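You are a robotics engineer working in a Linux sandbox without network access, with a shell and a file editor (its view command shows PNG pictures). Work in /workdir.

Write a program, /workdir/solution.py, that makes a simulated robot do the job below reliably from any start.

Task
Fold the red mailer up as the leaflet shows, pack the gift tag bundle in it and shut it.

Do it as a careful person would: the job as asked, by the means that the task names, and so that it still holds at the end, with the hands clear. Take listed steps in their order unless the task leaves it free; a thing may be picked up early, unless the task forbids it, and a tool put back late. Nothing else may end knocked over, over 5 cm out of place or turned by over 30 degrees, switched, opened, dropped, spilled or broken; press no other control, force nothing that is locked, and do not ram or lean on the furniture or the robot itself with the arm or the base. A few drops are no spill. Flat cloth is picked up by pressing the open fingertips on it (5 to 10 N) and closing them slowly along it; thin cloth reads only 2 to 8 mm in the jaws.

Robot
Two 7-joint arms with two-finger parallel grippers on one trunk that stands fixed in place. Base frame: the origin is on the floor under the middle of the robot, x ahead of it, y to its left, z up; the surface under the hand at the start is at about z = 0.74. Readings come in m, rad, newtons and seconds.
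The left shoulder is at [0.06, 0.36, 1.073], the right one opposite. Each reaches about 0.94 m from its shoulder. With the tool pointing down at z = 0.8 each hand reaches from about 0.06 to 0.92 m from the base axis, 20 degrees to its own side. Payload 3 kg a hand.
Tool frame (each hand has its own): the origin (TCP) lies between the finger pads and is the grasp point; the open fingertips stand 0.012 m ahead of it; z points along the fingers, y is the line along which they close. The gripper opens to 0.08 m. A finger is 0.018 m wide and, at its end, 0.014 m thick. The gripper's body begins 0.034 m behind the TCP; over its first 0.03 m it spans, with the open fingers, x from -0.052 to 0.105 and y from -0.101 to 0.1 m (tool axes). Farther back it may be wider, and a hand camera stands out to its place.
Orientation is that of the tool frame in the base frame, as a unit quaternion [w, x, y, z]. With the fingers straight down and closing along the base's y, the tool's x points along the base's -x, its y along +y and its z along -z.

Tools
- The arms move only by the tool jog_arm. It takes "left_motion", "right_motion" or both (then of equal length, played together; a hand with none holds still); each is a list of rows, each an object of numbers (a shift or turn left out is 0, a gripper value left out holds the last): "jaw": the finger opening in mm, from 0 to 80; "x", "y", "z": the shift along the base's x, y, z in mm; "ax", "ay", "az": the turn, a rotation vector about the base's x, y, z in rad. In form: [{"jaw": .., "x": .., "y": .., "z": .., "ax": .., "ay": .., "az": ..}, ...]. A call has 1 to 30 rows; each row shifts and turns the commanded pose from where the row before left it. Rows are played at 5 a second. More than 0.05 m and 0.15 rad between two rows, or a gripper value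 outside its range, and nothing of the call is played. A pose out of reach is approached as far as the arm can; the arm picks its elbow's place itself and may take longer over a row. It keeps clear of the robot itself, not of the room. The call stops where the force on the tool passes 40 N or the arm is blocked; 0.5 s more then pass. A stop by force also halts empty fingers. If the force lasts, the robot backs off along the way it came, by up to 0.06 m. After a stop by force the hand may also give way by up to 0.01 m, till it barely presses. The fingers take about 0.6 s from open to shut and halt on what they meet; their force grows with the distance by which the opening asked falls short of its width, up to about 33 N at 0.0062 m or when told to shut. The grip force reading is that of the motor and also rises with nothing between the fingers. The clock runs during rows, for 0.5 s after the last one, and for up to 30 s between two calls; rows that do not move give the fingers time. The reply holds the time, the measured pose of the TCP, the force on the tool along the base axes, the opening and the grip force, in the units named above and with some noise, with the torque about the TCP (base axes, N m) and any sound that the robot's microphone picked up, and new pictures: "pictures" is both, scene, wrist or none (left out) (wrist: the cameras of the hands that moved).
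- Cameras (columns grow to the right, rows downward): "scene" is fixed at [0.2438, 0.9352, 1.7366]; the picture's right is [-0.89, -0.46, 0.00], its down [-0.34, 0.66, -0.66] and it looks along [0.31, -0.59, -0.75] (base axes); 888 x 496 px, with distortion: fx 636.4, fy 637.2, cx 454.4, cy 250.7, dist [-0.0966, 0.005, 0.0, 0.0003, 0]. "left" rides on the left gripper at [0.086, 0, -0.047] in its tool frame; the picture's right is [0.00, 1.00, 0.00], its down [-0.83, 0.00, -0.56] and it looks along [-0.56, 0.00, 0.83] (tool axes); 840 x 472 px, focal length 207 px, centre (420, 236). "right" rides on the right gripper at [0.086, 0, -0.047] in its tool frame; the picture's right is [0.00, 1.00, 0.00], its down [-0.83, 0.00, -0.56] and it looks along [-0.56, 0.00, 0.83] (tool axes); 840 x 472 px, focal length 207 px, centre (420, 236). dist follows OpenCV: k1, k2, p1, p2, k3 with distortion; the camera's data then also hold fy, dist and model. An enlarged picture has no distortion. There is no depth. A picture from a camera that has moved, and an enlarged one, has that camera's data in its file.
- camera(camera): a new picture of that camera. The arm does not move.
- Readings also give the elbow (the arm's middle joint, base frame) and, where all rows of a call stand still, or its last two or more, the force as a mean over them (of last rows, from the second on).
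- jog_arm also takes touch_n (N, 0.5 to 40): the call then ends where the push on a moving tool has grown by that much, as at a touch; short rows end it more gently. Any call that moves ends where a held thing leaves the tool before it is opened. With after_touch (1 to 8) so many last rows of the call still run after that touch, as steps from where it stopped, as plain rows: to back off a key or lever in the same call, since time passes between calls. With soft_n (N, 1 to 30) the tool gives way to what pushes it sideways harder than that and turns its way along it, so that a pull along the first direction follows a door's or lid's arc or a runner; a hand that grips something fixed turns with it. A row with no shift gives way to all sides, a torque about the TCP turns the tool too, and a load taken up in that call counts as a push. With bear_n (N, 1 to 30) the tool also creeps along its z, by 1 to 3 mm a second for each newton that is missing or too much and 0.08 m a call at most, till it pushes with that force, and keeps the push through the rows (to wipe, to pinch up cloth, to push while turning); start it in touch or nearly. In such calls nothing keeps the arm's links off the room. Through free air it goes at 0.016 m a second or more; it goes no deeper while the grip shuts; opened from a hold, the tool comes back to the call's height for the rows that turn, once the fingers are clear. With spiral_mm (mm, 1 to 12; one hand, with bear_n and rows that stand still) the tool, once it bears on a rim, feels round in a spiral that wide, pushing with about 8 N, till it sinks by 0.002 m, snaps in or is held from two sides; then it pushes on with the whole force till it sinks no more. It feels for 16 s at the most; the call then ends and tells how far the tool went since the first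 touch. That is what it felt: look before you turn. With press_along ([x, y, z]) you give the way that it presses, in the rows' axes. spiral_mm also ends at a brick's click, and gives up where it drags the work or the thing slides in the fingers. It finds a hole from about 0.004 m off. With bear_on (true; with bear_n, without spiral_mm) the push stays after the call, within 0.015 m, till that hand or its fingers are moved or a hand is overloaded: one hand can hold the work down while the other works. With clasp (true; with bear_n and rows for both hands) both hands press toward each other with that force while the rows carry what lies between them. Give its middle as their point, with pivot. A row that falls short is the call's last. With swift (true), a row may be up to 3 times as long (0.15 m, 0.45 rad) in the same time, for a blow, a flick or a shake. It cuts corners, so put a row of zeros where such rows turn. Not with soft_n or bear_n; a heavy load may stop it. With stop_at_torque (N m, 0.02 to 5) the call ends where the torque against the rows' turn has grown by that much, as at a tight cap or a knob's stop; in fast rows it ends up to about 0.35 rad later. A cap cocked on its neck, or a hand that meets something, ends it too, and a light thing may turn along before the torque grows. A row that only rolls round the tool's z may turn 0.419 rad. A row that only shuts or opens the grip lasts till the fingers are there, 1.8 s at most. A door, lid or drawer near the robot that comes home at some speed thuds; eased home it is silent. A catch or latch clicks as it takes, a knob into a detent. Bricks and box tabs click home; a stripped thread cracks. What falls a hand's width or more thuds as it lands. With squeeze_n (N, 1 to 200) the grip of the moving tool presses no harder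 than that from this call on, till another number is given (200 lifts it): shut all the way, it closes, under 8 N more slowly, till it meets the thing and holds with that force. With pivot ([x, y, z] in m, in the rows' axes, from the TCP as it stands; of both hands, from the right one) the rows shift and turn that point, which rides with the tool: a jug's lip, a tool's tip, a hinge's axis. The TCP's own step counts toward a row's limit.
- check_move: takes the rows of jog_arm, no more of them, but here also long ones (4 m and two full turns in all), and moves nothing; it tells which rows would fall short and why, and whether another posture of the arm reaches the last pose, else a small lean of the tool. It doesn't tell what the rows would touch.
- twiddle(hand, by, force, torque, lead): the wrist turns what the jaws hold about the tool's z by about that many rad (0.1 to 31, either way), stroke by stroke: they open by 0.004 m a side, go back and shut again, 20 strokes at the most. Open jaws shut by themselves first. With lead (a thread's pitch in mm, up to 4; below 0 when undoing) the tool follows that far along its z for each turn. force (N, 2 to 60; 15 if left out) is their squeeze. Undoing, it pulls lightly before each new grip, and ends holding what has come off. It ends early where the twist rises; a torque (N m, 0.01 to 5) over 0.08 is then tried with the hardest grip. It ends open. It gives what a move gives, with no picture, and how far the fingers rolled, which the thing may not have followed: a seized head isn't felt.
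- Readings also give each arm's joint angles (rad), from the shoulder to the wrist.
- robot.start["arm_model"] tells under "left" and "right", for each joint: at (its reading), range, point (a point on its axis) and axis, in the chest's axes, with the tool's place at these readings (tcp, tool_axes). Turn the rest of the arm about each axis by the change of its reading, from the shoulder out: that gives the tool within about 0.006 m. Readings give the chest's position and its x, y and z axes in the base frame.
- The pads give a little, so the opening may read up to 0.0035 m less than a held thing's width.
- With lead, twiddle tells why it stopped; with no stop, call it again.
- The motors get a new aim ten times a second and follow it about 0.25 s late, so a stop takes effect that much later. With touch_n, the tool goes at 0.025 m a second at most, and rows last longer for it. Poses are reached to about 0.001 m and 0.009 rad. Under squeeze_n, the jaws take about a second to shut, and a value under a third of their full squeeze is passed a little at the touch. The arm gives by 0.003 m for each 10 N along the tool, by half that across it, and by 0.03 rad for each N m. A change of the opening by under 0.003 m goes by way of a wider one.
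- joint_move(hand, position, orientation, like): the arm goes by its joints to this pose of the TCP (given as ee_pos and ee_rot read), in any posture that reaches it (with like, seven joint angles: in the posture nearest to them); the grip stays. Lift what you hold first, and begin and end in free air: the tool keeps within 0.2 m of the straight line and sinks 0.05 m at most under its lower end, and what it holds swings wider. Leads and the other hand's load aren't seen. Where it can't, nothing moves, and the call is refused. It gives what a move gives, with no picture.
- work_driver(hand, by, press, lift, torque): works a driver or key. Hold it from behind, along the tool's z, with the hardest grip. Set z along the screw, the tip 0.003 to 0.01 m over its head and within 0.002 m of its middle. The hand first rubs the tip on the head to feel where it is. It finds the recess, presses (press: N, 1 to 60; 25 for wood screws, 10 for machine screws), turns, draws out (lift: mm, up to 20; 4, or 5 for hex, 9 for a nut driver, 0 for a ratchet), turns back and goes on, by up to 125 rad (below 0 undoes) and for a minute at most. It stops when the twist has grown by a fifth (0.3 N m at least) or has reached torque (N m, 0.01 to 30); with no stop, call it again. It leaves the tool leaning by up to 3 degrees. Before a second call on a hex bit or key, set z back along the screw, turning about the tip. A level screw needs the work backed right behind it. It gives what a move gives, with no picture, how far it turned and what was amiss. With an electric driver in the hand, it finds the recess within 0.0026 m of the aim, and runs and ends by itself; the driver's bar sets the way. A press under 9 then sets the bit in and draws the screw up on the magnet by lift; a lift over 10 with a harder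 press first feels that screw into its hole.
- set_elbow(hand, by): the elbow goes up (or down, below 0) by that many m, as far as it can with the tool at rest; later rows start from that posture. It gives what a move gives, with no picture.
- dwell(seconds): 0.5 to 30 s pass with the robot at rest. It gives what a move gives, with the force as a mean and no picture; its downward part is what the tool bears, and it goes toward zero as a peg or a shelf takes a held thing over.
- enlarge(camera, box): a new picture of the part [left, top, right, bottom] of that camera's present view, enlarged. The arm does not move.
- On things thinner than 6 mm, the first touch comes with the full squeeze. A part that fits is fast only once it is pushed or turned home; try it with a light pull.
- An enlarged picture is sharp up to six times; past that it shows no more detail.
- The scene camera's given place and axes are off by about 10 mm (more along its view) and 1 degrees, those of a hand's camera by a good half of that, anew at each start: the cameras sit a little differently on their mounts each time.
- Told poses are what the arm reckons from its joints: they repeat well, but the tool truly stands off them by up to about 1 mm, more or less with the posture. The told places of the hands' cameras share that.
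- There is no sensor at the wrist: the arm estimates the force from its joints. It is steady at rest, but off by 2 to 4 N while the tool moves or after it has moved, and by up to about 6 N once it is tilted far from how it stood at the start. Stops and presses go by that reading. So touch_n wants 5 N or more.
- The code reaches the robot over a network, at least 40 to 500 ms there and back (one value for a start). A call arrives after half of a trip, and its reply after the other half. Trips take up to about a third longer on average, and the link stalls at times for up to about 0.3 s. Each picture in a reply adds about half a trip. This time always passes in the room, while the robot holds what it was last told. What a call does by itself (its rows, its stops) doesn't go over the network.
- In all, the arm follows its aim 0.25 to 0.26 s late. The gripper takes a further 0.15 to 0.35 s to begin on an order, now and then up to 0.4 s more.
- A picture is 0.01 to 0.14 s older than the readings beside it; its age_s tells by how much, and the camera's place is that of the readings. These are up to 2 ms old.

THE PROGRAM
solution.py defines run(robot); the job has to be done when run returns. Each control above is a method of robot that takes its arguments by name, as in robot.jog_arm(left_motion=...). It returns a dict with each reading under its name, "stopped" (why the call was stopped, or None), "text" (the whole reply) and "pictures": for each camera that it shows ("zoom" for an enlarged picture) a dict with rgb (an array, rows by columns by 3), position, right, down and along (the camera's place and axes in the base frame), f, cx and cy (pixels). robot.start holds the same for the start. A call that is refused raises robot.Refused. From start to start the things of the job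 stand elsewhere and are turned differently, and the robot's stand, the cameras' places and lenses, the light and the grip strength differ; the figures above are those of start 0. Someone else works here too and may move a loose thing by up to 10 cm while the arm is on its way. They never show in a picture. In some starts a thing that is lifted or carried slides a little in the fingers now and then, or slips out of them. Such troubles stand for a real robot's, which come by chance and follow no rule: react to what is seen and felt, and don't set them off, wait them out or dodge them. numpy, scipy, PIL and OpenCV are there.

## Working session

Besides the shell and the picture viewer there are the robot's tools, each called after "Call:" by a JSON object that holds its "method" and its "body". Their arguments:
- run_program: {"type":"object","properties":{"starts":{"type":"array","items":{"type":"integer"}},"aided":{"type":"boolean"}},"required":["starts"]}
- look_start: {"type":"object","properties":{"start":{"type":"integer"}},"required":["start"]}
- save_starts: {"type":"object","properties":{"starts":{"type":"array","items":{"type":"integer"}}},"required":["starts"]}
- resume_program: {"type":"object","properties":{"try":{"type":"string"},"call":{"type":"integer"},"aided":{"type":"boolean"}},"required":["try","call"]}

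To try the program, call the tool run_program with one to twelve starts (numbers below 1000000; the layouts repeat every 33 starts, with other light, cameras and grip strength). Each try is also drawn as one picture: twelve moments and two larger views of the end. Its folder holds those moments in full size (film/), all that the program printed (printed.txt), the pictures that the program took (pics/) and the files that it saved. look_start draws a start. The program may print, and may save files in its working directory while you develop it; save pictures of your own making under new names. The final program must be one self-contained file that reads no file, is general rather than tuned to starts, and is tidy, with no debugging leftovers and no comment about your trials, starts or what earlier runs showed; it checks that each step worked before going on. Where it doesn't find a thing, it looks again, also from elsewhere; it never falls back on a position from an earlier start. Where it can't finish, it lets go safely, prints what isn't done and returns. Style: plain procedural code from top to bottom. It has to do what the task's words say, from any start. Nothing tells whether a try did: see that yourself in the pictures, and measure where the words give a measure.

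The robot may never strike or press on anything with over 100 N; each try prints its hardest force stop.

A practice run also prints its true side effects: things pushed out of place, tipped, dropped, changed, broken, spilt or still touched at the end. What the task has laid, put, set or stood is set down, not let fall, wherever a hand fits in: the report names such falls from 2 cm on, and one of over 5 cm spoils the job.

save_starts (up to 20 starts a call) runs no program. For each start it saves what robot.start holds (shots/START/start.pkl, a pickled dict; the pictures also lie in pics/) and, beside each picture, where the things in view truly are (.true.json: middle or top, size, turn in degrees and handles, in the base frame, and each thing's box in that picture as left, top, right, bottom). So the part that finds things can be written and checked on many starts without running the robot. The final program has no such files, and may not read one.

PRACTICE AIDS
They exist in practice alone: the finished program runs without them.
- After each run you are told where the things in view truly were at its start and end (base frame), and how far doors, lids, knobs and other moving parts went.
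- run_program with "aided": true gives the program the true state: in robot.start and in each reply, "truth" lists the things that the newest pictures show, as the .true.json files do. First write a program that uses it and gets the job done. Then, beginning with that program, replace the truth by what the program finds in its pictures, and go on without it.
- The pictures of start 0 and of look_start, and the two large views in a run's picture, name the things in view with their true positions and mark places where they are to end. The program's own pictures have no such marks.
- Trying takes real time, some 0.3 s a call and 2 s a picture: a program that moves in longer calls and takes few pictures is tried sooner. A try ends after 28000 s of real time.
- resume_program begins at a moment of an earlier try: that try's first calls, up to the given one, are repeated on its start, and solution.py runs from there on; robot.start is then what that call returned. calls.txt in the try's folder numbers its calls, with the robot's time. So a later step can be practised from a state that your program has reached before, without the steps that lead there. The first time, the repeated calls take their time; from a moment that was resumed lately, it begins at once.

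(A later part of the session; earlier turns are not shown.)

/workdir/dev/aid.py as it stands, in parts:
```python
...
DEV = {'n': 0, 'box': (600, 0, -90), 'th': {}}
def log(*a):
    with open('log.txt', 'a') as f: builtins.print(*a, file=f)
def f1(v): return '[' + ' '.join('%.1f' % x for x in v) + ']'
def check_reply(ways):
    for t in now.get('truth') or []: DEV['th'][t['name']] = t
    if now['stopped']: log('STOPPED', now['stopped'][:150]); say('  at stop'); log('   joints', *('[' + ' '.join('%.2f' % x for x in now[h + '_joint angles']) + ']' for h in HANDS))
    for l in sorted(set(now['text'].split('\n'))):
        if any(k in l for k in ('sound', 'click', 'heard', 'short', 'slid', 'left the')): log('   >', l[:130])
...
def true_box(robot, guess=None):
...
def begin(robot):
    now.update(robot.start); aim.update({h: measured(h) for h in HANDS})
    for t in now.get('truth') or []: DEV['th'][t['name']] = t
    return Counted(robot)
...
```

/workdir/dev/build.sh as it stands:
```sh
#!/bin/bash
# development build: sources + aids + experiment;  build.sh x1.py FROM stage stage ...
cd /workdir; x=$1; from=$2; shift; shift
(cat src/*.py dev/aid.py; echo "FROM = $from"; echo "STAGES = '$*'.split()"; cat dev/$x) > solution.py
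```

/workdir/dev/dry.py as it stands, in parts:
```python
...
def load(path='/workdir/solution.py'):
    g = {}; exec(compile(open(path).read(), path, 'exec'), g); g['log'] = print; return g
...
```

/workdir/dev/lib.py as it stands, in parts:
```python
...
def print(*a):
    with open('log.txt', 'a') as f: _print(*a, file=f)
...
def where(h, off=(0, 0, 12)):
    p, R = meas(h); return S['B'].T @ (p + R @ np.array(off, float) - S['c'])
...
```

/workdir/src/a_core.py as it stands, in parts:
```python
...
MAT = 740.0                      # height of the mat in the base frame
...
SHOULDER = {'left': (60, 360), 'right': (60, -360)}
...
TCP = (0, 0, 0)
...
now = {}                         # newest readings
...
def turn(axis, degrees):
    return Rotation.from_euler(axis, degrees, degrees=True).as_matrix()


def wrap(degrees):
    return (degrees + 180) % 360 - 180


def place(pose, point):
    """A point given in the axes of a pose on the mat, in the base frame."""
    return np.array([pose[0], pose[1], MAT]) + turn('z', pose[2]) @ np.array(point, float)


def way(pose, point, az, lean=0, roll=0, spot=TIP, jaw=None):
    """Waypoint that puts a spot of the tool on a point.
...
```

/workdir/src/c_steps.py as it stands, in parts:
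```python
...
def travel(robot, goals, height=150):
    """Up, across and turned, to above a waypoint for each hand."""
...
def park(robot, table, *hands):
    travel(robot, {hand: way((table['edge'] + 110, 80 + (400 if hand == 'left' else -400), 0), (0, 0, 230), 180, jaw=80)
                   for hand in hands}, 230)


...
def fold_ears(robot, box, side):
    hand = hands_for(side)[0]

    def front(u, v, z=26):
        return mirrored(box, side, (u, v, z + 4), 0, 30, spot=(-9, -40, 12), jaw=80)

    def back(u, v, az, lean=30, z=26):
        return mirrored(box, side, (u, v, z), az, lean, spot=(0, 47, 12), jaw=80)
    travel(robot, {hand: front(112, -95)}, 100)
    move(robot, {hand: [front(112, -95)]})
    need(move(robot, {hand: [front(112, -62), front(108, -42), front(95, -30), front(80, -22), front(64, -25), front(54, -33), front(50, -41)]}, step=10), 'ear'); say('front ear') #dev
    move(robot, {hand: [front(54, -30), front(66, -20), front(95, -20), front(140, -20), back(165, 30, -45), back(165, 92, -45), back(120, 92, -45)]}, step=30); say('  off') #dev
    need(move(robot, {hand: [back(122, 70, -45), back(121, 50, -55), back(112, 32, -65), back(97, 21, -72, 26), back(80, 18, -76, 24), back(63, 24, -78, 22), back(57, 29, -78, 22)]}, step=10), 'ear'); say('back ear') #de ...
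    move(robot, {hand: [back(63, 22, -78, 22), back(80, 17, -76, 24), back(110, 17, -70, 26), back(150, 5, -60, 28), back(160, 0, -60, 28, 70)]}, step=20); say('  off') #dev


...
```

View /tmp/m.png

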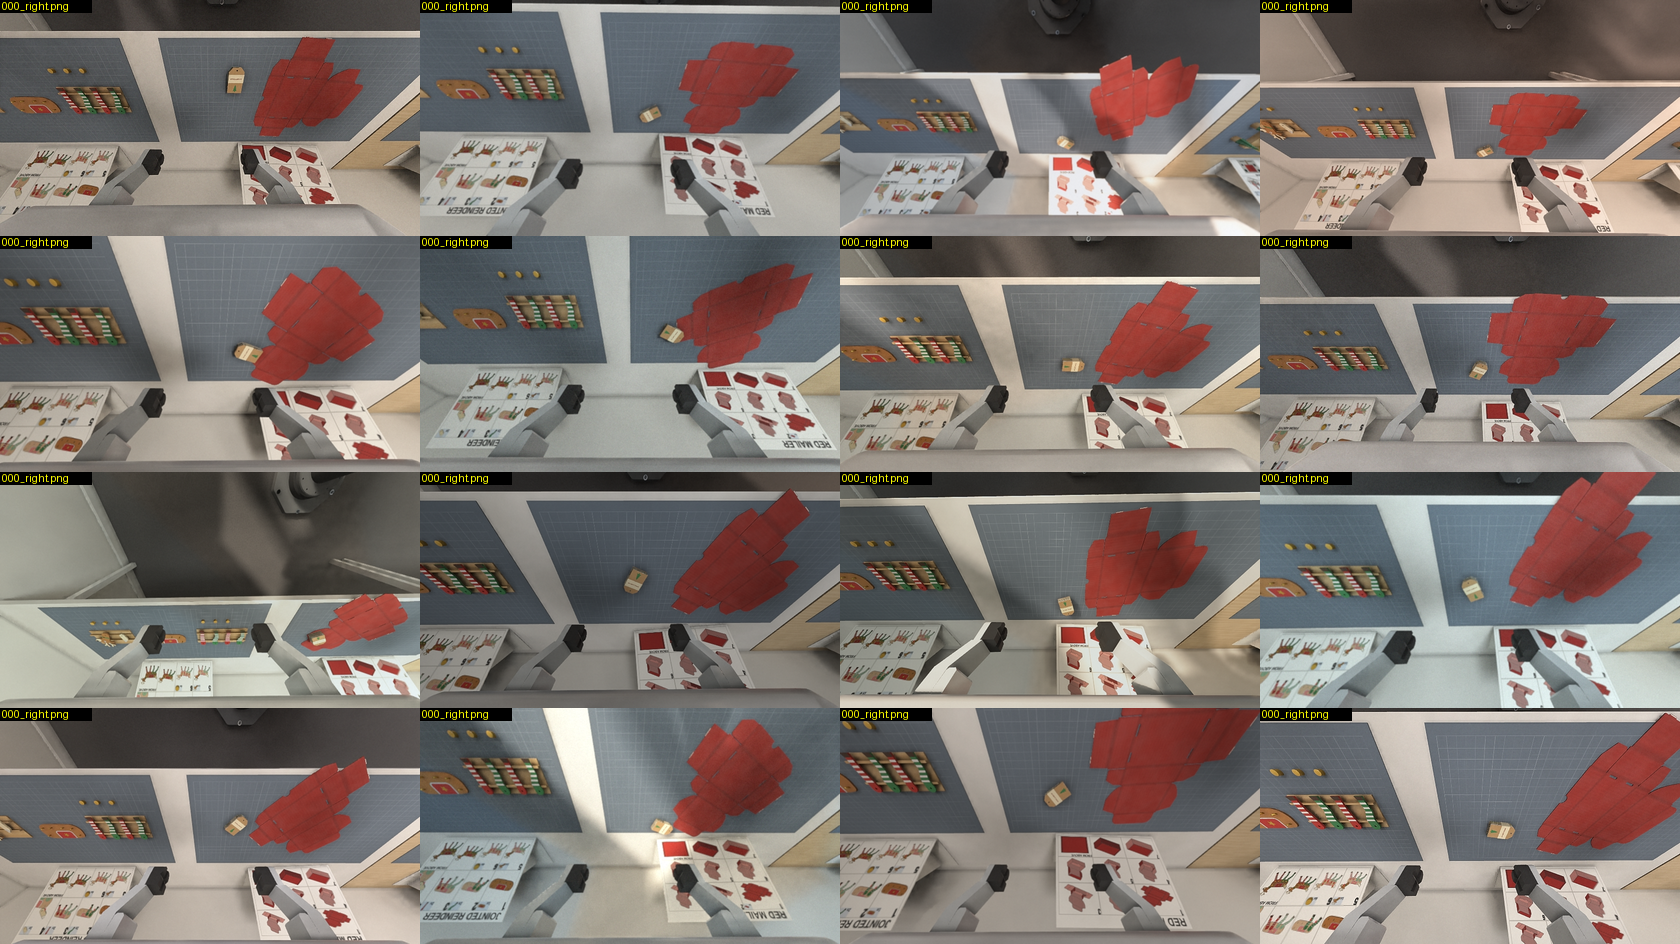

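```bash
cd /workdir; python - <<'E'
import pickle, numpy as np, json
from scipy.spatial.transform import Rotation as R
np.set_printoptions(precision=1,suppress=True,linewidth=200)
P=pickle.load(open('dev/poses.pkl','rb'))
for k in range(33):
    s=pickle.load(open('shots/%d/start.pkl'%k,'rb')); p=s['pictures']['right']
    w,x,y,z=s['right_ee_rot']; M=R.from_quat([x,y,z,w]).as_matrix()
    m=M.T@(np.array(p['position'])-s['right_ee_pos'])*1000; a=M.T@p['along']
    b=[t for c in ('scene','left','right') for t in json.load(open('shots/%d/pics/000_%s.true.json'%(k,c))) if t['name']=='gift tag bundle']
    print(k,p['rgb'].shape[:2],'f%.0f'%p['f'],p.get('dist'),m,'%.1f'%np.degrees(np.arctan2(a[0],a[2])),'| blank',np.array(P[k]),'bundle',np.array([*(np.array(b[0]['centre'])*1000),b[0]['yaw']]) if b else None,'R',np.array(s['right_ee_pos'])*1000,'L',np.array(s['left_ee_pos'])*1000)
print(list(p.keys()))
E
```

```text
Traceback (most recent call last):
  File "<stdin>", line 9, in <module>
TypeError: string indices must be integers, not 'str'
```

```bash
cd /workdir; head -c 600 shots/0/pics/000_right.true.json; echo; python - <<'E'
import pickle, numpy as np, json
from scipy.spatial.transform import Rotation as R
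np.set_printoptions(precision=0,suppress=True,linewidth=200)
P=pickle.load(open('dev/poses.pkl','rb'))
B={}
for k in range(33):
    s=pickle.load(open('shots/%d/start.pkl'%k,'rb')); p=s['pictures']['right']
    w,x,y,z=s['right_ee_rot']; M=R.from_quat([x,y,z,w]).as_matrix()
    m=M.T@(np.array(p['position'])-s['right_ee_pos'])*1000; a=M.T@p['along']
    def things(c):
        j=json.load(open('shots/%d/pics/000_%s.true.json'%(k,c)))
        return j if isinstance(j,list) else [v for v in j.values() if isinstance(v,list) and v and isinstance(v[0],dict)][0]
    b=[t for c in ('scene','left','right') for t in things(c) if t['name']=='gift tag bundle']
    B[k]=np.array([*(np.array(b[0]['centre'])*1000),b[0]['yaw']]) if b else None
    print(k,p['rgb'].shape[:2],'f%.0f'%p['f'],p.get('dist'),m,'%.1f'%np.degrees(np.arctan2(a[0],a[2])),np.array(P[k]),B[k],'R',np.array(s['right_ee_pos'])*1000,'L',np.array(s['left_ee_pos'])*1000)
print(list(p.keys())); pickle.dump(B,open('dev/bundles.pkl','wb'))
E
```

```text
{"time_s": 0.0, "things": [{"name": "red mailer", "centre": [0.653, 0.206, 0.741], "size": [0.171, 0.107, 0.002], "yaw": -4.0, "tilt": 0, "foot_top_z": [0.74, 0.742], "box": [531, 151, 629, 238]}, {"name": "gift tag bundle", "centre": [0.577, -0.008, 0.751], "size": [0.081, 0.049, 0.022], "yaw": 180.0, "tilt": 0, "foot_top_z": [0.74, 0.761], "box": [453, 134, 489, 186]}, {"name": "red mailer inside", "top": [0.653, 0.21, 0.742], "size": [0.132, 0.081], "yaw": -4.0}, {"name": "red mailer left lid wing", "centre": [0.567, 0.369, 0.741], "handles": [[0.552, 0.382, 0.741]], "moves": "turns", "axisTraceback (most recent call last):
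  File "<stdin>", line 15, in <module>
ValueError: setting an array element with a sequence. The requested array has an inhomogeneous shape after 1 dimensions. The detected shape was (2,) + inhomogeneous part.
```

```bash
cd /workdir; python - <<'E'
import pickle, numpy as np, json
from scipy.spatial.transform import Rotation as R
np.set_printoptions(precision=0,suppress=True,linewidth=200)
P=pickle.load(open('dev/poses.pkl','rb')); print(P[0])
T={}
for k in range(33):
    s=pickle.load(open('shots/%d/start.pkl'%k,'rb')); p=s['pictures']['right']
    w,x,y,z=s['right_ee_rot']; M=R.from_quat([x,y,z,w]).as_matrix()
    m=M.T@(np.array(p['position'])-s['right_ee_pos'])*1000; a=M.T@p['along']
    th=[t for c in ('scene','left','right') for t in json.load(open('shots/%d/pics/000_%s.true.json'%(k,c)))['things']]
    b=[t for t in th if t['name']=='gift tag bundle']
    b=np.array([*(np.array(b[0]['centre'])*1000),b[0]['yaw']]) if b else None
    bl=np.hstack(P[k]); T[k]=(bl,b)
    print(k,p['rgb'].shape[:2],'f%.0f'%p['f'],p.get('dist'),m,'%.1f'%np.degrees(np.arctan2(a[0],a[2])),bl,b,'R',np.array(s['right_ee_pos'])*1000,'L',np.array(s['left_ee_pos'])*1000)
print(list(p.keys())); pickle.dump(T,open('dev/truth.pkl','wb'))
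E
```

```text
(array([1., 0.]), np.float64(-0.06275086042281462))
0 (472, 840) f207 None [ 86.  -0. -47.] -34.1 [ 1.  0. -0.] [577.  -8. 751. 180.] R [ 576. -102. 1054.] L [ 537.  384. 1081.]
1 (472, 840) f207 None [ 87.  -1. -48.] -34.3 [ 1.  0. -2.] [ 718. -128.  751.  -59.] R [ 574. -213. 1076.] L [ 545.  403. 1007.]
2 (472, 840) f207 None [ 86.  -1. -47.] -34.2 [1. 0. 0.] [ 725.   16.  751. -122.] R [ 406.  -63. 1074.] L [ 469.  465. 1023.]
3 (472, 840) f207 None [ 85.  -0. -48.] -34.1 [ 1. -0. -2.] [ 798. -225.  751.  -57.] R [ 432. -297. 1059.] L [ 528.  210. 1017.]
4 (472, 840) f207 None [ 87.   0. -47.] -34.2 [ 1.  0. -2.] [ 683.  -28.  752. -109.] R [ 583. -151.  989.] L [ 560.  323. 1054.]
5 (472, 840) f207 None [ 87.   0. -48.] -34.2 [ 1.  0. -1.] [729. -83. 752.  65.] R [ 646. -241. 1070.] L [ 473.  214. 1036.]
6 (472, 840) f207 None [ 86.   1. -47.] -34.3 [ 1.  0. -0.] [ 719. -180.  751.   89.] R [ 542. -270. 1005.] L [ 583.  249. 1072.]
7 (472, 840) f207 None [ 85.  -1. -47.] -34.3 [ 1. -0. -2.] [ 753. -244.  751.  155.] R [ 562. -272. 1002.] L [ 564.  147. 1054.]
8 (472, 840) f207 None [ 86.  -1. -47.] -34.2 [ 1. -0. -2.] [ 721. -182.  753.   35.] R [ 338. -674.  974.] L [ 599.  224. 1070.]
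9 (472, 840) f207 None [ 86.   1. -48.] -34.3 [ 1.  0. -0.] [609. -99. 751. -25.] R [ 532. -117.  989.] L [ 488.  376. 1071.]
10 (472, 840) f207 None [ 86.   0. -47.] -34.2 [ 1. -0.  0.] [ 791. -174.  751.   18.] R [ 578. -237. 1021.] L [ 472.  210. 1054.]
11 (472, 840) f207 None [ 85.  -0. -47.] -34.2 [ 1. -0. -0.] [ 628. -337.  751. -155.] R [ 518. -353.  996.] L [483.  42. 977.]
12 (472, 840) f207 None [ 86.   1. -48.] -34.2 [ 1.  0. -1.] [ 634. -118.  751.  140.] R [ 505. -218. 1038.] L [ 518.  262. 1028.]
13 (472, 840) f207 None [ 86.  -1. -48.] -34.3 [ 1.  0. -2.] [ 743. -147.  751.   67.] R [ 576. -286. 1065.] L [ 490.  179. 1040.]
14 (472, 840) f207 None [ 87.   0. -47.] -34.2 [ 1.  0. -2.] [668. -98. 751. -52.] R [ 651. -120. 1042.] L [455. 375. 981.]
15 (472, 840) f207 None [ 85.  -0. -47.] -34.2 [ 1.  0. -0.] [ 664. -204.  751.   82.] R [ 547. -305.  975.] L [604. 185. 984.]
16 (472, 840) f207 None [ 87.   1. -48.] -34.2 [ 1.  0. -1.] [ 737. -147.  751.  112.] R [ 564. -176. 1043.] L [ 588.  312. 1066.]
17 (472, 840) f207 None [ 86.  -0. -47.] -34.2 [ 1.  0. -1.] [ 831. -132.  751.  -99.] R [ 578. -279. 1004.] L [ 535.  254. 1020.]
18 (472, 840) f207 None [ 85.  -0. -47.] -34.3 [ 1.  0. -1.] [847. -64. 751. -34.] R [ 539. -120. 1006.] L [ 604.  353. 1037.]
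19 (472, 840) f207 None [ 86.   0. -48.] -34.1 [ 1.  0. -0.] [ 626. -174.  751.   -8.] R [ 496. -235.  976.] L [499. 196. 982.]
20 (472, 840) f207 None [ 86.   1. -47.] -34.1 [ 1. -0. -0.] [ 629. -283.  751.  -47.] R [ 516. -415. 1024.] L [ 481.   59. 1017.]
21 (472, 840) f207 None [ 86.  -1. -47.] -34.2 [ 1.  0. -1.] [765. -18. 751.  25.] R [ 664. -124. 1026.] L [ 510.  388. 1050.]
22 (472, 840) f207 None [ 86.  -1. -47.] -34.2 [1. 0. 1.] [ 730. -160.  751. -162.] R [ 476. -244.  973.] L [ 607.  267. 1042.]
23 (472, 840) f207 None [ 86.   0. -48.] -34.2 [ 1. -0. -1.] [ 845. -224.  751.   98.] R [ 505. -293. 1032.] L [ 500.  139. 1029.]
24 (472, 840) f207 None [ 86.   1. -48.] -34.3 [1. 0. 0.] [ 714. -203.  751.  148.] R [ 492. -311. 1043.] L [ 633.  156. 1050.]
25 (472, 840) f207 None [ 86.   0. -48.] -34.1 [1. 0. 2.] [ 713. -109.  751.   83.] R [ 492. -169. 1009.] L [ 552.  278. 1034.]
26 (472, 840) f207 None [ 87.   1. -47.] -34.3 [1. 0. 0.] [ 670. -147.  751. -121.] R [ 480.  -74. 1023.] L [ 510.  392. 1058.]
27 (472, 840) f207 None [ 86.   0. -48.] -34.2 [ 1. -0. -2.] [ 718. -264.  751. -164.] R [ 463. -295.  994.] L [ 577.  150. 1017.]
28 (472, 840) f207 None [ 85.   1. -48.] -34.2 [ 1.  0. -2.] [ 712. -157.  751. -124.] R [ 581. -123. 1031.] L [ 580.  290. 1001.]
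29 (472, 840) f207 None [ 85.   0. -48.] -34.2 [ 1.  0. -1.] [ 720. -236.  751.  -47.] R [ 490. -260. 1008.] L [483. 215. 981.]
30 (472, 840) f207 None [ 87.   0. -48.] -34.2 [ 1.  0. -3.] [ 681. -209.  751. -147.] R [ 582. -207. 1064.] L [ 617.  302. 1054.]
31 (472, 840) f207 None [ 85.   0. -47.] -34.2 [ 1.  0. -2.] [ 729. -124.  751.   63.] R [ 650. -249. 1015.] L [ 496.  256. 1012.]
32 (472, 840) f207 None [ 86.  -1. -47.] -34.2 [1. 0. 0.] [839. -82. 751.  45.] R [ 563. -239. 1059.] L [ 434.  290. 1047.]
['position', 'right', 'down', 'along', 'f', 'cx', 'cy', 'age_s', 'rgb']
```

```bash
cd /workdir; cat > src/b_sight.py <<'E'


# ---------------------------------------------------------------- the mailer's shape

def both_sides(half):
    return half + [(-u, v) for u, v in reversed(half)]


def cut_pattern():
    """Panels of the blank: name, parent, fold, crease (axis, place) and flat outline."""
    panels = [
        ('base', None, None, None, both_sides([(85.85, -53.5), (85.85, 53.5)])),
        ('front', 'base', 'front', ('v', -53.5), both_sides([(0, -93), (7, -96), (10, -103), (83.35, -103), (83.35, -53.5)])),
        ('back', 'base', 'back', ('v', 53.5), both_sides([(83.35, 53.5), (83.35, 103.5)])),
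        ('lid', 'back', 'lid', ('v', 103.5), both_sides([(78.5, 103.5), (78.5, 208)])),
        ('flap', 'lid', 'flap', ('v', 208), both_sides([(74, 208), (74, 234), (71.3, 244.5), (64, 251.8), (54, 254.5)]))]
    for side in (1, -1):
        ear = [(83.35, 55.5), (133.5, 55.5), (133.5, 86), (110, 100.5), (83.35, 102)]
        for name, parent, crease, outline in (
                ('front ear', 'front', 83.35, [(u, -v) for u, v in ear]),
                ('back ear', 'back', 83.35, ear),
                ('wing', 'lid', 77.45, [(77.45, 105), (100, 119), (112, 135), (120.5, 152), (120.5, 189), (77.45, 204)]),
                ('outer', 'base', 85.85, [(85.85, -54.3), (135.75, -54.3), (135.75, 54.3), (85.85, 54.3)]),
                ('ridge', ('outer', side), 135.75, [(135.75, -53), (140.55, -53), (140.55, 53), (135.75, 53)]),
                ('inner', ('ridge', side), 140.55, [(140.55, -51.5), (190.5, -48.5), (190.5, 48.5), (140.55, 51.5)])):
            panels.append(((name, side), parent, (name, side), ('u', side * crease), [(side * u, v) for u, v in outline]))
    return panels


PANELS = cut_pattern()


def panel_corners(pose, folds):
    """Corners of every panel in the base frame; folds maps a panel's name to its angle."""
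    frames = {None: (turn('z', pose[2]), place(pose, (0, 0, 1.2)))}
    corners = []
    for name, parent, _, crease, outline in PANELS:
        rot, origin = frames[parent]
        if folds.get(name):
            axis, at = crease
            point = np.array([at, 0, 0] if axis == 'u' else [0, at, 0])
            bend = turn('y', -np.sign(at) * folds[name]) if axis == 'u' else turn('x', np.sign(at) * folds[name])
            rot, origin = rot @ bend, origin + rot @ (point - bend @ point)
        frames[name] = rot, origin
        corners.append(origin + np.array(outline) @ rot[:, :2].T)
    return corners


# ---------------------------------------------------------------- seeing

CLEAR_ROWS = 280                 # the hand hides the picture below this row
GRID = np.meshgrid(np.arange(250, 1100, 2.0), np.arange(-650, 750, 2.0), indexing='ij')
mount = np.zeros(6)              # error of the right hand camera's told place and axes


def make_view(picture):
    rgb = cv2.GaussianBlur(picture['rgb'].astype(np.float32), (0, 0), 0.7)
    red, green, blue = np.moveaxis(rgb + 6, 2, 0)
    return dict(origin=np.array(picture['position']) * 1000, f=picture['f'], centre=np.array([picture['cx'], picture['cy']]) - 0.5,
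                axes=np.column_stack([picture['right'], picture['down'], picture['along']]),
                light=np.log(red + green + blue), yellow=np.log(green / blue), tint=red - green,
                red=((red > 1.6 * green) & (red > 1.5 * blue) & (green < 1.35 * blue)).astype(np.float32))


def eye(view, error=mount):
    return view['origin'] + view['axes'] @ error[:3], view['axes'] @ Rotation.from_rotvec(error[3:], degrees=True).as_matrix()


def project(view, points, error=mount):
    origin, axes = eye(view, error)
    local = (points - origin) @ axes
    return view['centre'] + view['f'] * local[..., :2] / np.maximum(local[..., 2:], 1)


def sample(image, pixels):
    """Values at pixel positions; NaN outside the clear part of the picture."""
    pixels = np.clip(pixels, -9, 2000).astype(np.float32)
    return cv2.remap(image[:CLEAR_ROWS], pixels[..., 0], pixels[..., 1], cv2.INTER_LINEAR, borderValue=np.nan)


def from_above(view, layer, height=0):
    """A layer of the view laid out on GRID at a height."""
    return sample(view[layer], project(view, np.stack([*GRID, np.full_like(GRID[0], MAT + height)], -1)))


def filled(shape, polygons):
    mask = np.zeros(shape, np.uint8)
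    for polygon in polygons:
        cv2.fillPoly(mask, [np.round(np.clip(polygon, -3000, 3000) * 8).astype(np.int32)], 1, shift=3)
    return mask.astype(np.float32)


def search_mailer(view, folds, about, yaws):
    """Rough pose at which the mailer's outline covers the red best."""
    red = np.nan_to_num(2 * from_above(view, 'red')[::2, ::2] - 1)
    red = cv2.copyMakeBorder(red, 80, 80, 80, 80, cv2.BORDER_CONSTANT, value=0)
    origin = eye(view)[0]
    found = []
    for yaw in yaws:
        cast = [origin + (corners - origin) * (origin[2] - MAT) / (origin[2] - corners[:, 2:]) for corners in panel_corners((*about, yaw), folds)]
        inside = filled((161, 161), [(corners[:, 1::-1] - about[::-1]) / 4 + 80 for corners in cast])
        score = cv2.matchTemplate(red, 1.5 * inside - 0.5 * cv2.dilate(inside, np.ones((9, 9))), cv2.TM_CCORR)
        row, column = np.unravel_index(score.argmax(), score.shape)
        found.append((score.max(), GRID[0][2 * row, 0], GRID[1][0, 2 * column], yaw))
    return max(found)[1:]


def rim_points(corners):
    """Points along all the panels' edges, about 6 mm apart."""
    return RIM @ np.vstack(corners)


def rim_weights():
    """Matrices that turn the stacked corners into points on the edges and into their directions."""
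    points, ways, first = [], [], 0
    total = sum(len(panel[4]) for panel in PANELS)
    for *_, outline in PANELS:
        ends = np.eye(total)[first:first + len(outline)]
        for i in range(len(outline)):
            count = int(np.hypot(*np.subtract(outline[i], outline[i - 1])) // 6)
            points += [ends[i - 1] + (k + 0.5) / count * (ends[i] - ends[i - 1]) for k in range(count)]
            ways += [(ends[i] - ends[i - 1]) / 100] * count
        first += len(outline)
    return np.array(points), np.array(ways)


RIM, RIM_WAYS = rim_weights()


def match_outline(view, corners, error, reach):
    """For the rim points on the model's outline: their normals and where the red ends along them."""
    stacked = np.vstack(corners)
    pixels = project(view, RIM @ stacked, error)
    along = project(view, (RIM + RIM_WAYS) @ stacked, error) - pixels
    normal = along[:, ::-1] * [1, -1] / (np.linalg.norm(along, axis=1, keepdims=True) + 1e-9)
    model = filled(view['red'].shape, [project(view, panel, error) for panel in corners])
    sides = sample(model, pixels[:, None] + np.array([-5, -2.5, 2.5, 5])[:, None] * normal[:, None])
    outward = (sides[:, 1] > 0.9) & (sides[:, 2:].sum(1) < 0.1)
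    inward = (sides[:, 2] > 0.9) & (sides[:, :2].sum(1) < 0.1)
    index = np.flatnonzero(outward | inward)
    if not len(index):
        return index, np.zeros((0, 2)), np.zeros((0, 2)), 0
    normal = normal[index] * np.where(outward[index], 1, -1)[:, None]
    steps = np.arange(-reach - 2, reach + 2.1, 0.5)
    line = pixels[index, None] + steps[:, None] * normal[:, None]
    red, tint = sample(view['red'], line), sample(view['tint'], line)
    drop = np.nan_to_num((tint[:, 2:-6] - tint[:, 6:-2]) * (red[:, :-8] > 0.5) * (red[:, 8:] < 0.5))
    best = (drop / (1 + (steps[4:-4] / reach) ** 2)).argmax(1)
    near = np.clip(drop - 0.6 * drop[np.arange(len(best)), best, None], 0, None) * (abs(np.arange(drop.shape[1]) - best[:, None]) <= 3)
    good = near.sum(1) > 0
    offset = near[good] @ steps[4:-4] / near[good].sum(1)
    return index[good], normal[good], pixels[index[good]] + offset[:, None] * normal[good], len(index)


def fit_mailer(views, pose, folds, loose=(), calibrate=False):
    """Refine the pose, the loose folds and, if asked, the camera's mount on the outline in the views.

    Returns the pose, the folds and the share of the outline that was found where the model has it.
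    """
    start = np.array([*pose, *(folds[name] for name in loose), *(mount if calibrate else ())], float)
    slack = np.array([50, 50, 20] + [8] * len(loose) + [4, 4, 4, 0.5, 0.5, 0.5] * calibrate)

    def unpack(values):
        return panel_corners(values[:3], {**folds, **dict(zip(loose, values[3:]))}), values[-6:] if calibrate else mount

    def misses(values):
        corners, error = unpack(values)
        points = RIM @ np.vstack(corners)
        return np.concatenate([((project(view, points[index], error) - seen) * normal).sum(1)
                               for view, (index, normal, seen, _) in zip(views, matches)] + [(values - start) / slack])
    values = start
    for reach in (20, 14, 9, 6, 4, 3):
        matches = [match_outline(view, *unpack(values), reach) for view in views]
        values = least_squares(misses, values, loss='cauchy', f_scale=reach / 5, x_scale=slack, max_nfev=8).x
    if calibrate:
        mount[:] = values[-6:]
    share = (abs(misses(values)[:-len(start)]) < 1.5).sum() / max(40, sum(match[3] for match in matches))
    return (values[0], values[1], wrap(values[2])), {**folds, **dict(zip(loose, values[3:]))}, share


def steps_across(view, axis, within):
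    """Rise in brightness along x (axis 0) or y (axis 1) that runs straight across a part of GRID."""
    light = np.where(within & (from_above(view, 'red') == 0), from_above(view, 'light'), np.nan)
    rise = np.ma.masked_invalid(np.roll(light, -2, axis) - np.roll(light, 2, axis))
    return np.where(rise.count(1 - axis) > 40, np.ma.median(rise, 1 - axis).filled(0), 0)


def find_table_edge(view):
    """The table's front edge: the long straight step from the dark floor up to its top."""
    rise = steps_across(view, 0, (GRID[0] < eye(view)[0][0] + 30) & (abs(GRID[1] - 50) < 400))
    peak = rise.argmax()
    weight = np.clip(rise - rise[peak] / 2, 0, None) * (abs(np.arange(len(rise)) - peak) < 5)
    return float(weight @ GRID[0][:, 0] / weight.sum()) if rise[peak] > 0.2 else None


def bundle_mask(view, edge):
    """What is yellower than the mat, on GRID at the height of the bundle's top."""
    yellow, red = from_above(view, 'yellow', 22), from_above(view, 'red', 22)
    on_mat = (GRID[0] > edge + 30) & (GRID[0] < edge + 420) & (red == 0) & (abs(GRID[1]) < 450)
    return np.nan_to_num(yellow - np.median(yellow[on_mat])) * (red < 0.5)


def search_bundle(view, edge, about, radius):
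    """Rough pose of the bundle: a tan patch of its size with nothing like it round it."""
    tan = np.clip(bundle_mask(view, edge) / 0.35, 0, 1).astype(np.float32)
    allowed = (np.hypot(GRID[0] - about[0], GRID[1] - about[1]) < radius) & (GRID[0] > edge) & (GRID[0] < edge + 450)
    found = []
    for yaw in range(-90, 90, 10):
        inner, outer = (filled((71, 71), [cv2.boxPoints(((35, 35), (half, half - 16), 90 - yaw))]) for half in (39, 58))
        ring = outer - cv2.dilate(inner, np.ones((7, 7)))
        score = cv2.filter2D(tan, -1, inner / inner.sum() - 1.5 * ring / ring.sum()) * allowed
        found.append((score.max(), GRID[0].flat[score.argmax()], GRID[1].flat[score.argmax()], yaw))
    return max(found)
E
cat > dev/vt1.py <<'E'
import pickle, numpy as np, cv2, time, sys
g={}; exec(open('src/a_core.py').read()+open('src/b_sight.py').read(),g); globals().update(g)
np.set_printoptions(precision=1,suppress=True,linewidth=200)
T=pickle.load(open('dev/truth.pkl','rb')); P=pickle.load(open('dev/poses.pkl','rb')); print(P[0],P[15])
for k in range(33):
    s=pickle.load(open('shots/%d/start.pkl'%k,'rb')); v=make_view(s['pictures']['right']); t0=time.time()
    p=search_mailer(v,{},np.array([600,50.]),range(-180,180,6)); t1=time.time()
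    q,_,share=fit_mailer([v],p,{}); t2=time.time()
    e=find_table_edge(v); b=search_bundle(v,e or 450,(700,-100),400)
    print(k,np.array(p),np.array(q),'%.2f'%share,'edge',e and round(e),'bundle %.2f'%b[0],np.array(b[1:3])-T[k][1][:2],round(wrap(2*(b[3]-T[k][1][3]))/2),'%.1f %.1f %.1f'%(t1-t0,t2-t1,time.time()-t2))
E
python dev/vt1.py
```

```text
(array([0.7, 0.2]), np.float64(-0.06275086042281462)) (array([0.6, 0.1]), np.float64(-0.29636044724360927))
0 [650. 190.  -6.] [657.9 191.5  -3.2] 0.51 edge 452 bundle 0.83 [  1. -14.] 0 0.1 0.0 0.3
1 [586. 166. -96.] [582.7 163.8 -93.9] 0.86 edge 397 bundle 0.80 [ 2. -4.] -1 0.1 0.0 0.3
2 [530. 226.  24.] [531.  228.3  24.9] 1.00 edge None bundle 0.50 [-167. -448.] 32 0.1 0.0 0.3
3 [590. -14. -96.] [591.4 -17.8 -93.3] 0.84 edge None bundle 0.09 [-134. -237.] 57 0.1 0.0 0.3
4 [ 602.  182. -114.] [ 603.7  181.6 -116.3] 0.89 edge None bundle 0.84 [-3. -2.] -1 0.1 0.0 0.3
5 [642. 126. -72.] [644.5 124.2 -70. ] 0.93 edge None bundle 0.83 [-15.  -1.] 5 0.1 0.0 0.3
6 [646.  26. -12.] [646.8  28.7 -11.2] 0.67 edge 443 bundle 0.75 [-13.  -4.] -9 0.1 0.0 0.3
7 [606. -34. -90.] [605.  -23.7 -92.8] 0.55 edge 502 bundle 0.73 [-9.  4.] 5 0.1 0.0 0.3
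8 [ 598.  -18. -120.] [ 601.7  -22.2 -123.5] 0.98 edge None bundle 0.11 [-269.  134.] 15 0.1 0.0 0.3
9 [574. 174. -30.] [583.7 170.7 -27.3] 0.64 edge 397 bundle 0.85 [-5. -3.] 5 0.1 0.0 0.3
10 [662.  -2.   6.] [661.7  -5.    8.2] 0.67 edge 442 bundle 0.74 [-19.   0.] 2 0.1 0.0 0.3
11 [522. -94. -18.] [521.2 -92.6 -19.4] 0.90 edge 389 bundle 0.83 [ 0. -7.] 5 0.1 0.0 0.3
12 [594. 114. -42.] [592.6 114.5 -42.6] 0.90 edge None bundle 0.81 [4. 0.] 0 0.1 0.0 0.3
13 [ 554.   78. -120.] [ 553.9   76.3 -118.4] 1.00 edge None bundle 0.59 [-5. -5.] -7 0.1 0.0 0.3
14 [534. 182. -84.] [536.2 184.5 -86.7] 0.99 edge None bundle 0.85 [2. 0.] 2 0.1 0.0 0.3
15 [590.  54. -18.] [591.   53.8 -17.1] 0.92 edge 395 bundle 0.80 [-4. -4.] -2 0.1 0.0 0.3
16 [602.  46. -78.] [601.2  48.4 -79.3] 0.88 edge 498 bundle 0.80 [-7. -3.] -2 0.1 0.0 0.3
17 [666.  66. -42.] [663.3  66.3 -44.4] 0.87 edge 454 bundle 0.12 [-375.  258.] -11 0.1 0.0 0.3
18 [674. 174. -36.] [679.  172.9 -33.5] 0.88 edge None bundle 0.54 [-175. -418.] -56 0.1 0.0 0.3
19 [606.   6. -12.] [601.8   4.4 -14.5] 1.00 edge 403 bundle 0.78 [ 0. -4.] -2 0.1 0.0 0.3
20 [610. -78. -18.] [615.1 -78.6 -15.7] 0.99 edge 394 bundle 0.80 [-3.  3.] -3 0.1 0.0 0.3
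21 [690. 190. -30.] [691.1 187.3 -29.1] 0.99 edge None bundle 0.83 [-3.  0.] 5 0.1 0.0 0.3
22 [586.  54.  66.] [585.8  60.3  68.1] 0.40 edge 396 bundle 0.12 [ -96. -222.] 72 0.1 0.0 0.3
23 [642.  -6. -48.] [641.2  -3.5 -48.2] 0.97 edge None bundle 0.10 [-137. -190.] 82 0.1 0.0 0.3
24 [682.   6.  18.] [680.2   6.4  16.1] 0.93 edge None bundle 0.73 [-8. -3.] 2 0.1 0.0 0.3
25 [550. 110. 114.] [547.7 112.7 114.5] 0.60 edge 348 bundle 0.75 [-27.  -7.] 7 0.1 0.0 0.3
26 [586. 190.   6.] [584.8 182.2   7.2] 0.42 edge 341 bundle 0.74 [ 0. -1.] 1 0.1 0.0 0.3
27 [614.  -2. -96.] [616.7  -3.7 -92.9] 0.78 edge None bundle 0.10 [ -76. -226.] 64 0.1 0.0 0.3
28 [618. 166. -84.] [620.1 170.5 -87. ] 0.81 edge 447 bundle 0.81 [-2.  1.] -6 0.1 0.0 0.3
29 [610.  14. -78.] [609.2   9.4 -77.7] 0.62 edge None bundle 0.61 [-34.   0.] -43 0.1 0.0 0.3
30 [ 638.  146. -162.] [ 634.1  142.9 -160.5] 0.54 edge None bundle 0.84 [1. 9.] -3 0.1 0.0 0.3
31 [ 526.   54. -108.] [ 529.3   51.4 -107.4] 0.50 edge None bundle 0.81 [-13.  -4.] -3 0.1 0.0 0.3
32 [706. 122.  24.] [708.3 119.2  24.9] 0.77 edge None bundle 0.59 [-29. -12.] 45 0.1 0.0 0.3
```

```bash
cd /workdir; cat > dev/x3.py <<'E'
def look(robot, target, height, az):
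    """Picture of the mat round a target from the right hand's camera, which stands toward az of it."""
    spot = np.array(target[:2]) + (0.38 * height - 86) * turn('z', az)[:2, 0] - SHOULDER['right']
    spot = SHOULDER['right'] + spot * min(1, 710 / np.linalg.norm(spot))
    travel(robot, {'right': way((*spot, 0), (0, 0, height - 47), az, spot=TCP, jaw=80)}, min(height - 47, 230))
    now.update(robot.camera(camera='right')); check_reply(())
    return make_view(now['pictures']['right'])

def job(robot):
    robot = begin(robot)
    park(robot, dict(edge=400), 'left')
    views = [look(robot, (660, 0), 420, 180)]
    box = search_mailer(views[0], {}, np.array([600, 50.]), range(-180, 180, 6))
    views += [look(robot, box, 300, -90), look(robot, (560, box[1]), 400, 0), look(robot, box, 230, -60)]
    box, _, share = fit_mailer(views, box, {}, calibrate=True)
    edge = find_table_edge(views[2])
    b = search_bundle(views[0], edge, (700, -100), 400)
    look(robot, b[1:3], 230, 180)
    t = DEV['th']['gift tag bundle']
    log('box', f1(box), '%.2f' % share, 'mount', f1(mount), 'edge %.1f' % edge, 'bundle', f1(b), f1([b[1] - 1000 * t['centre'][0], b[2] - 1000 * t['centre'][1], wrap(2 * (b[3] - t['yaw'])) / 2]))
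    true_box(robot, box)
E
dev/build.sh x3.py 0
```

```text
(no output)
```

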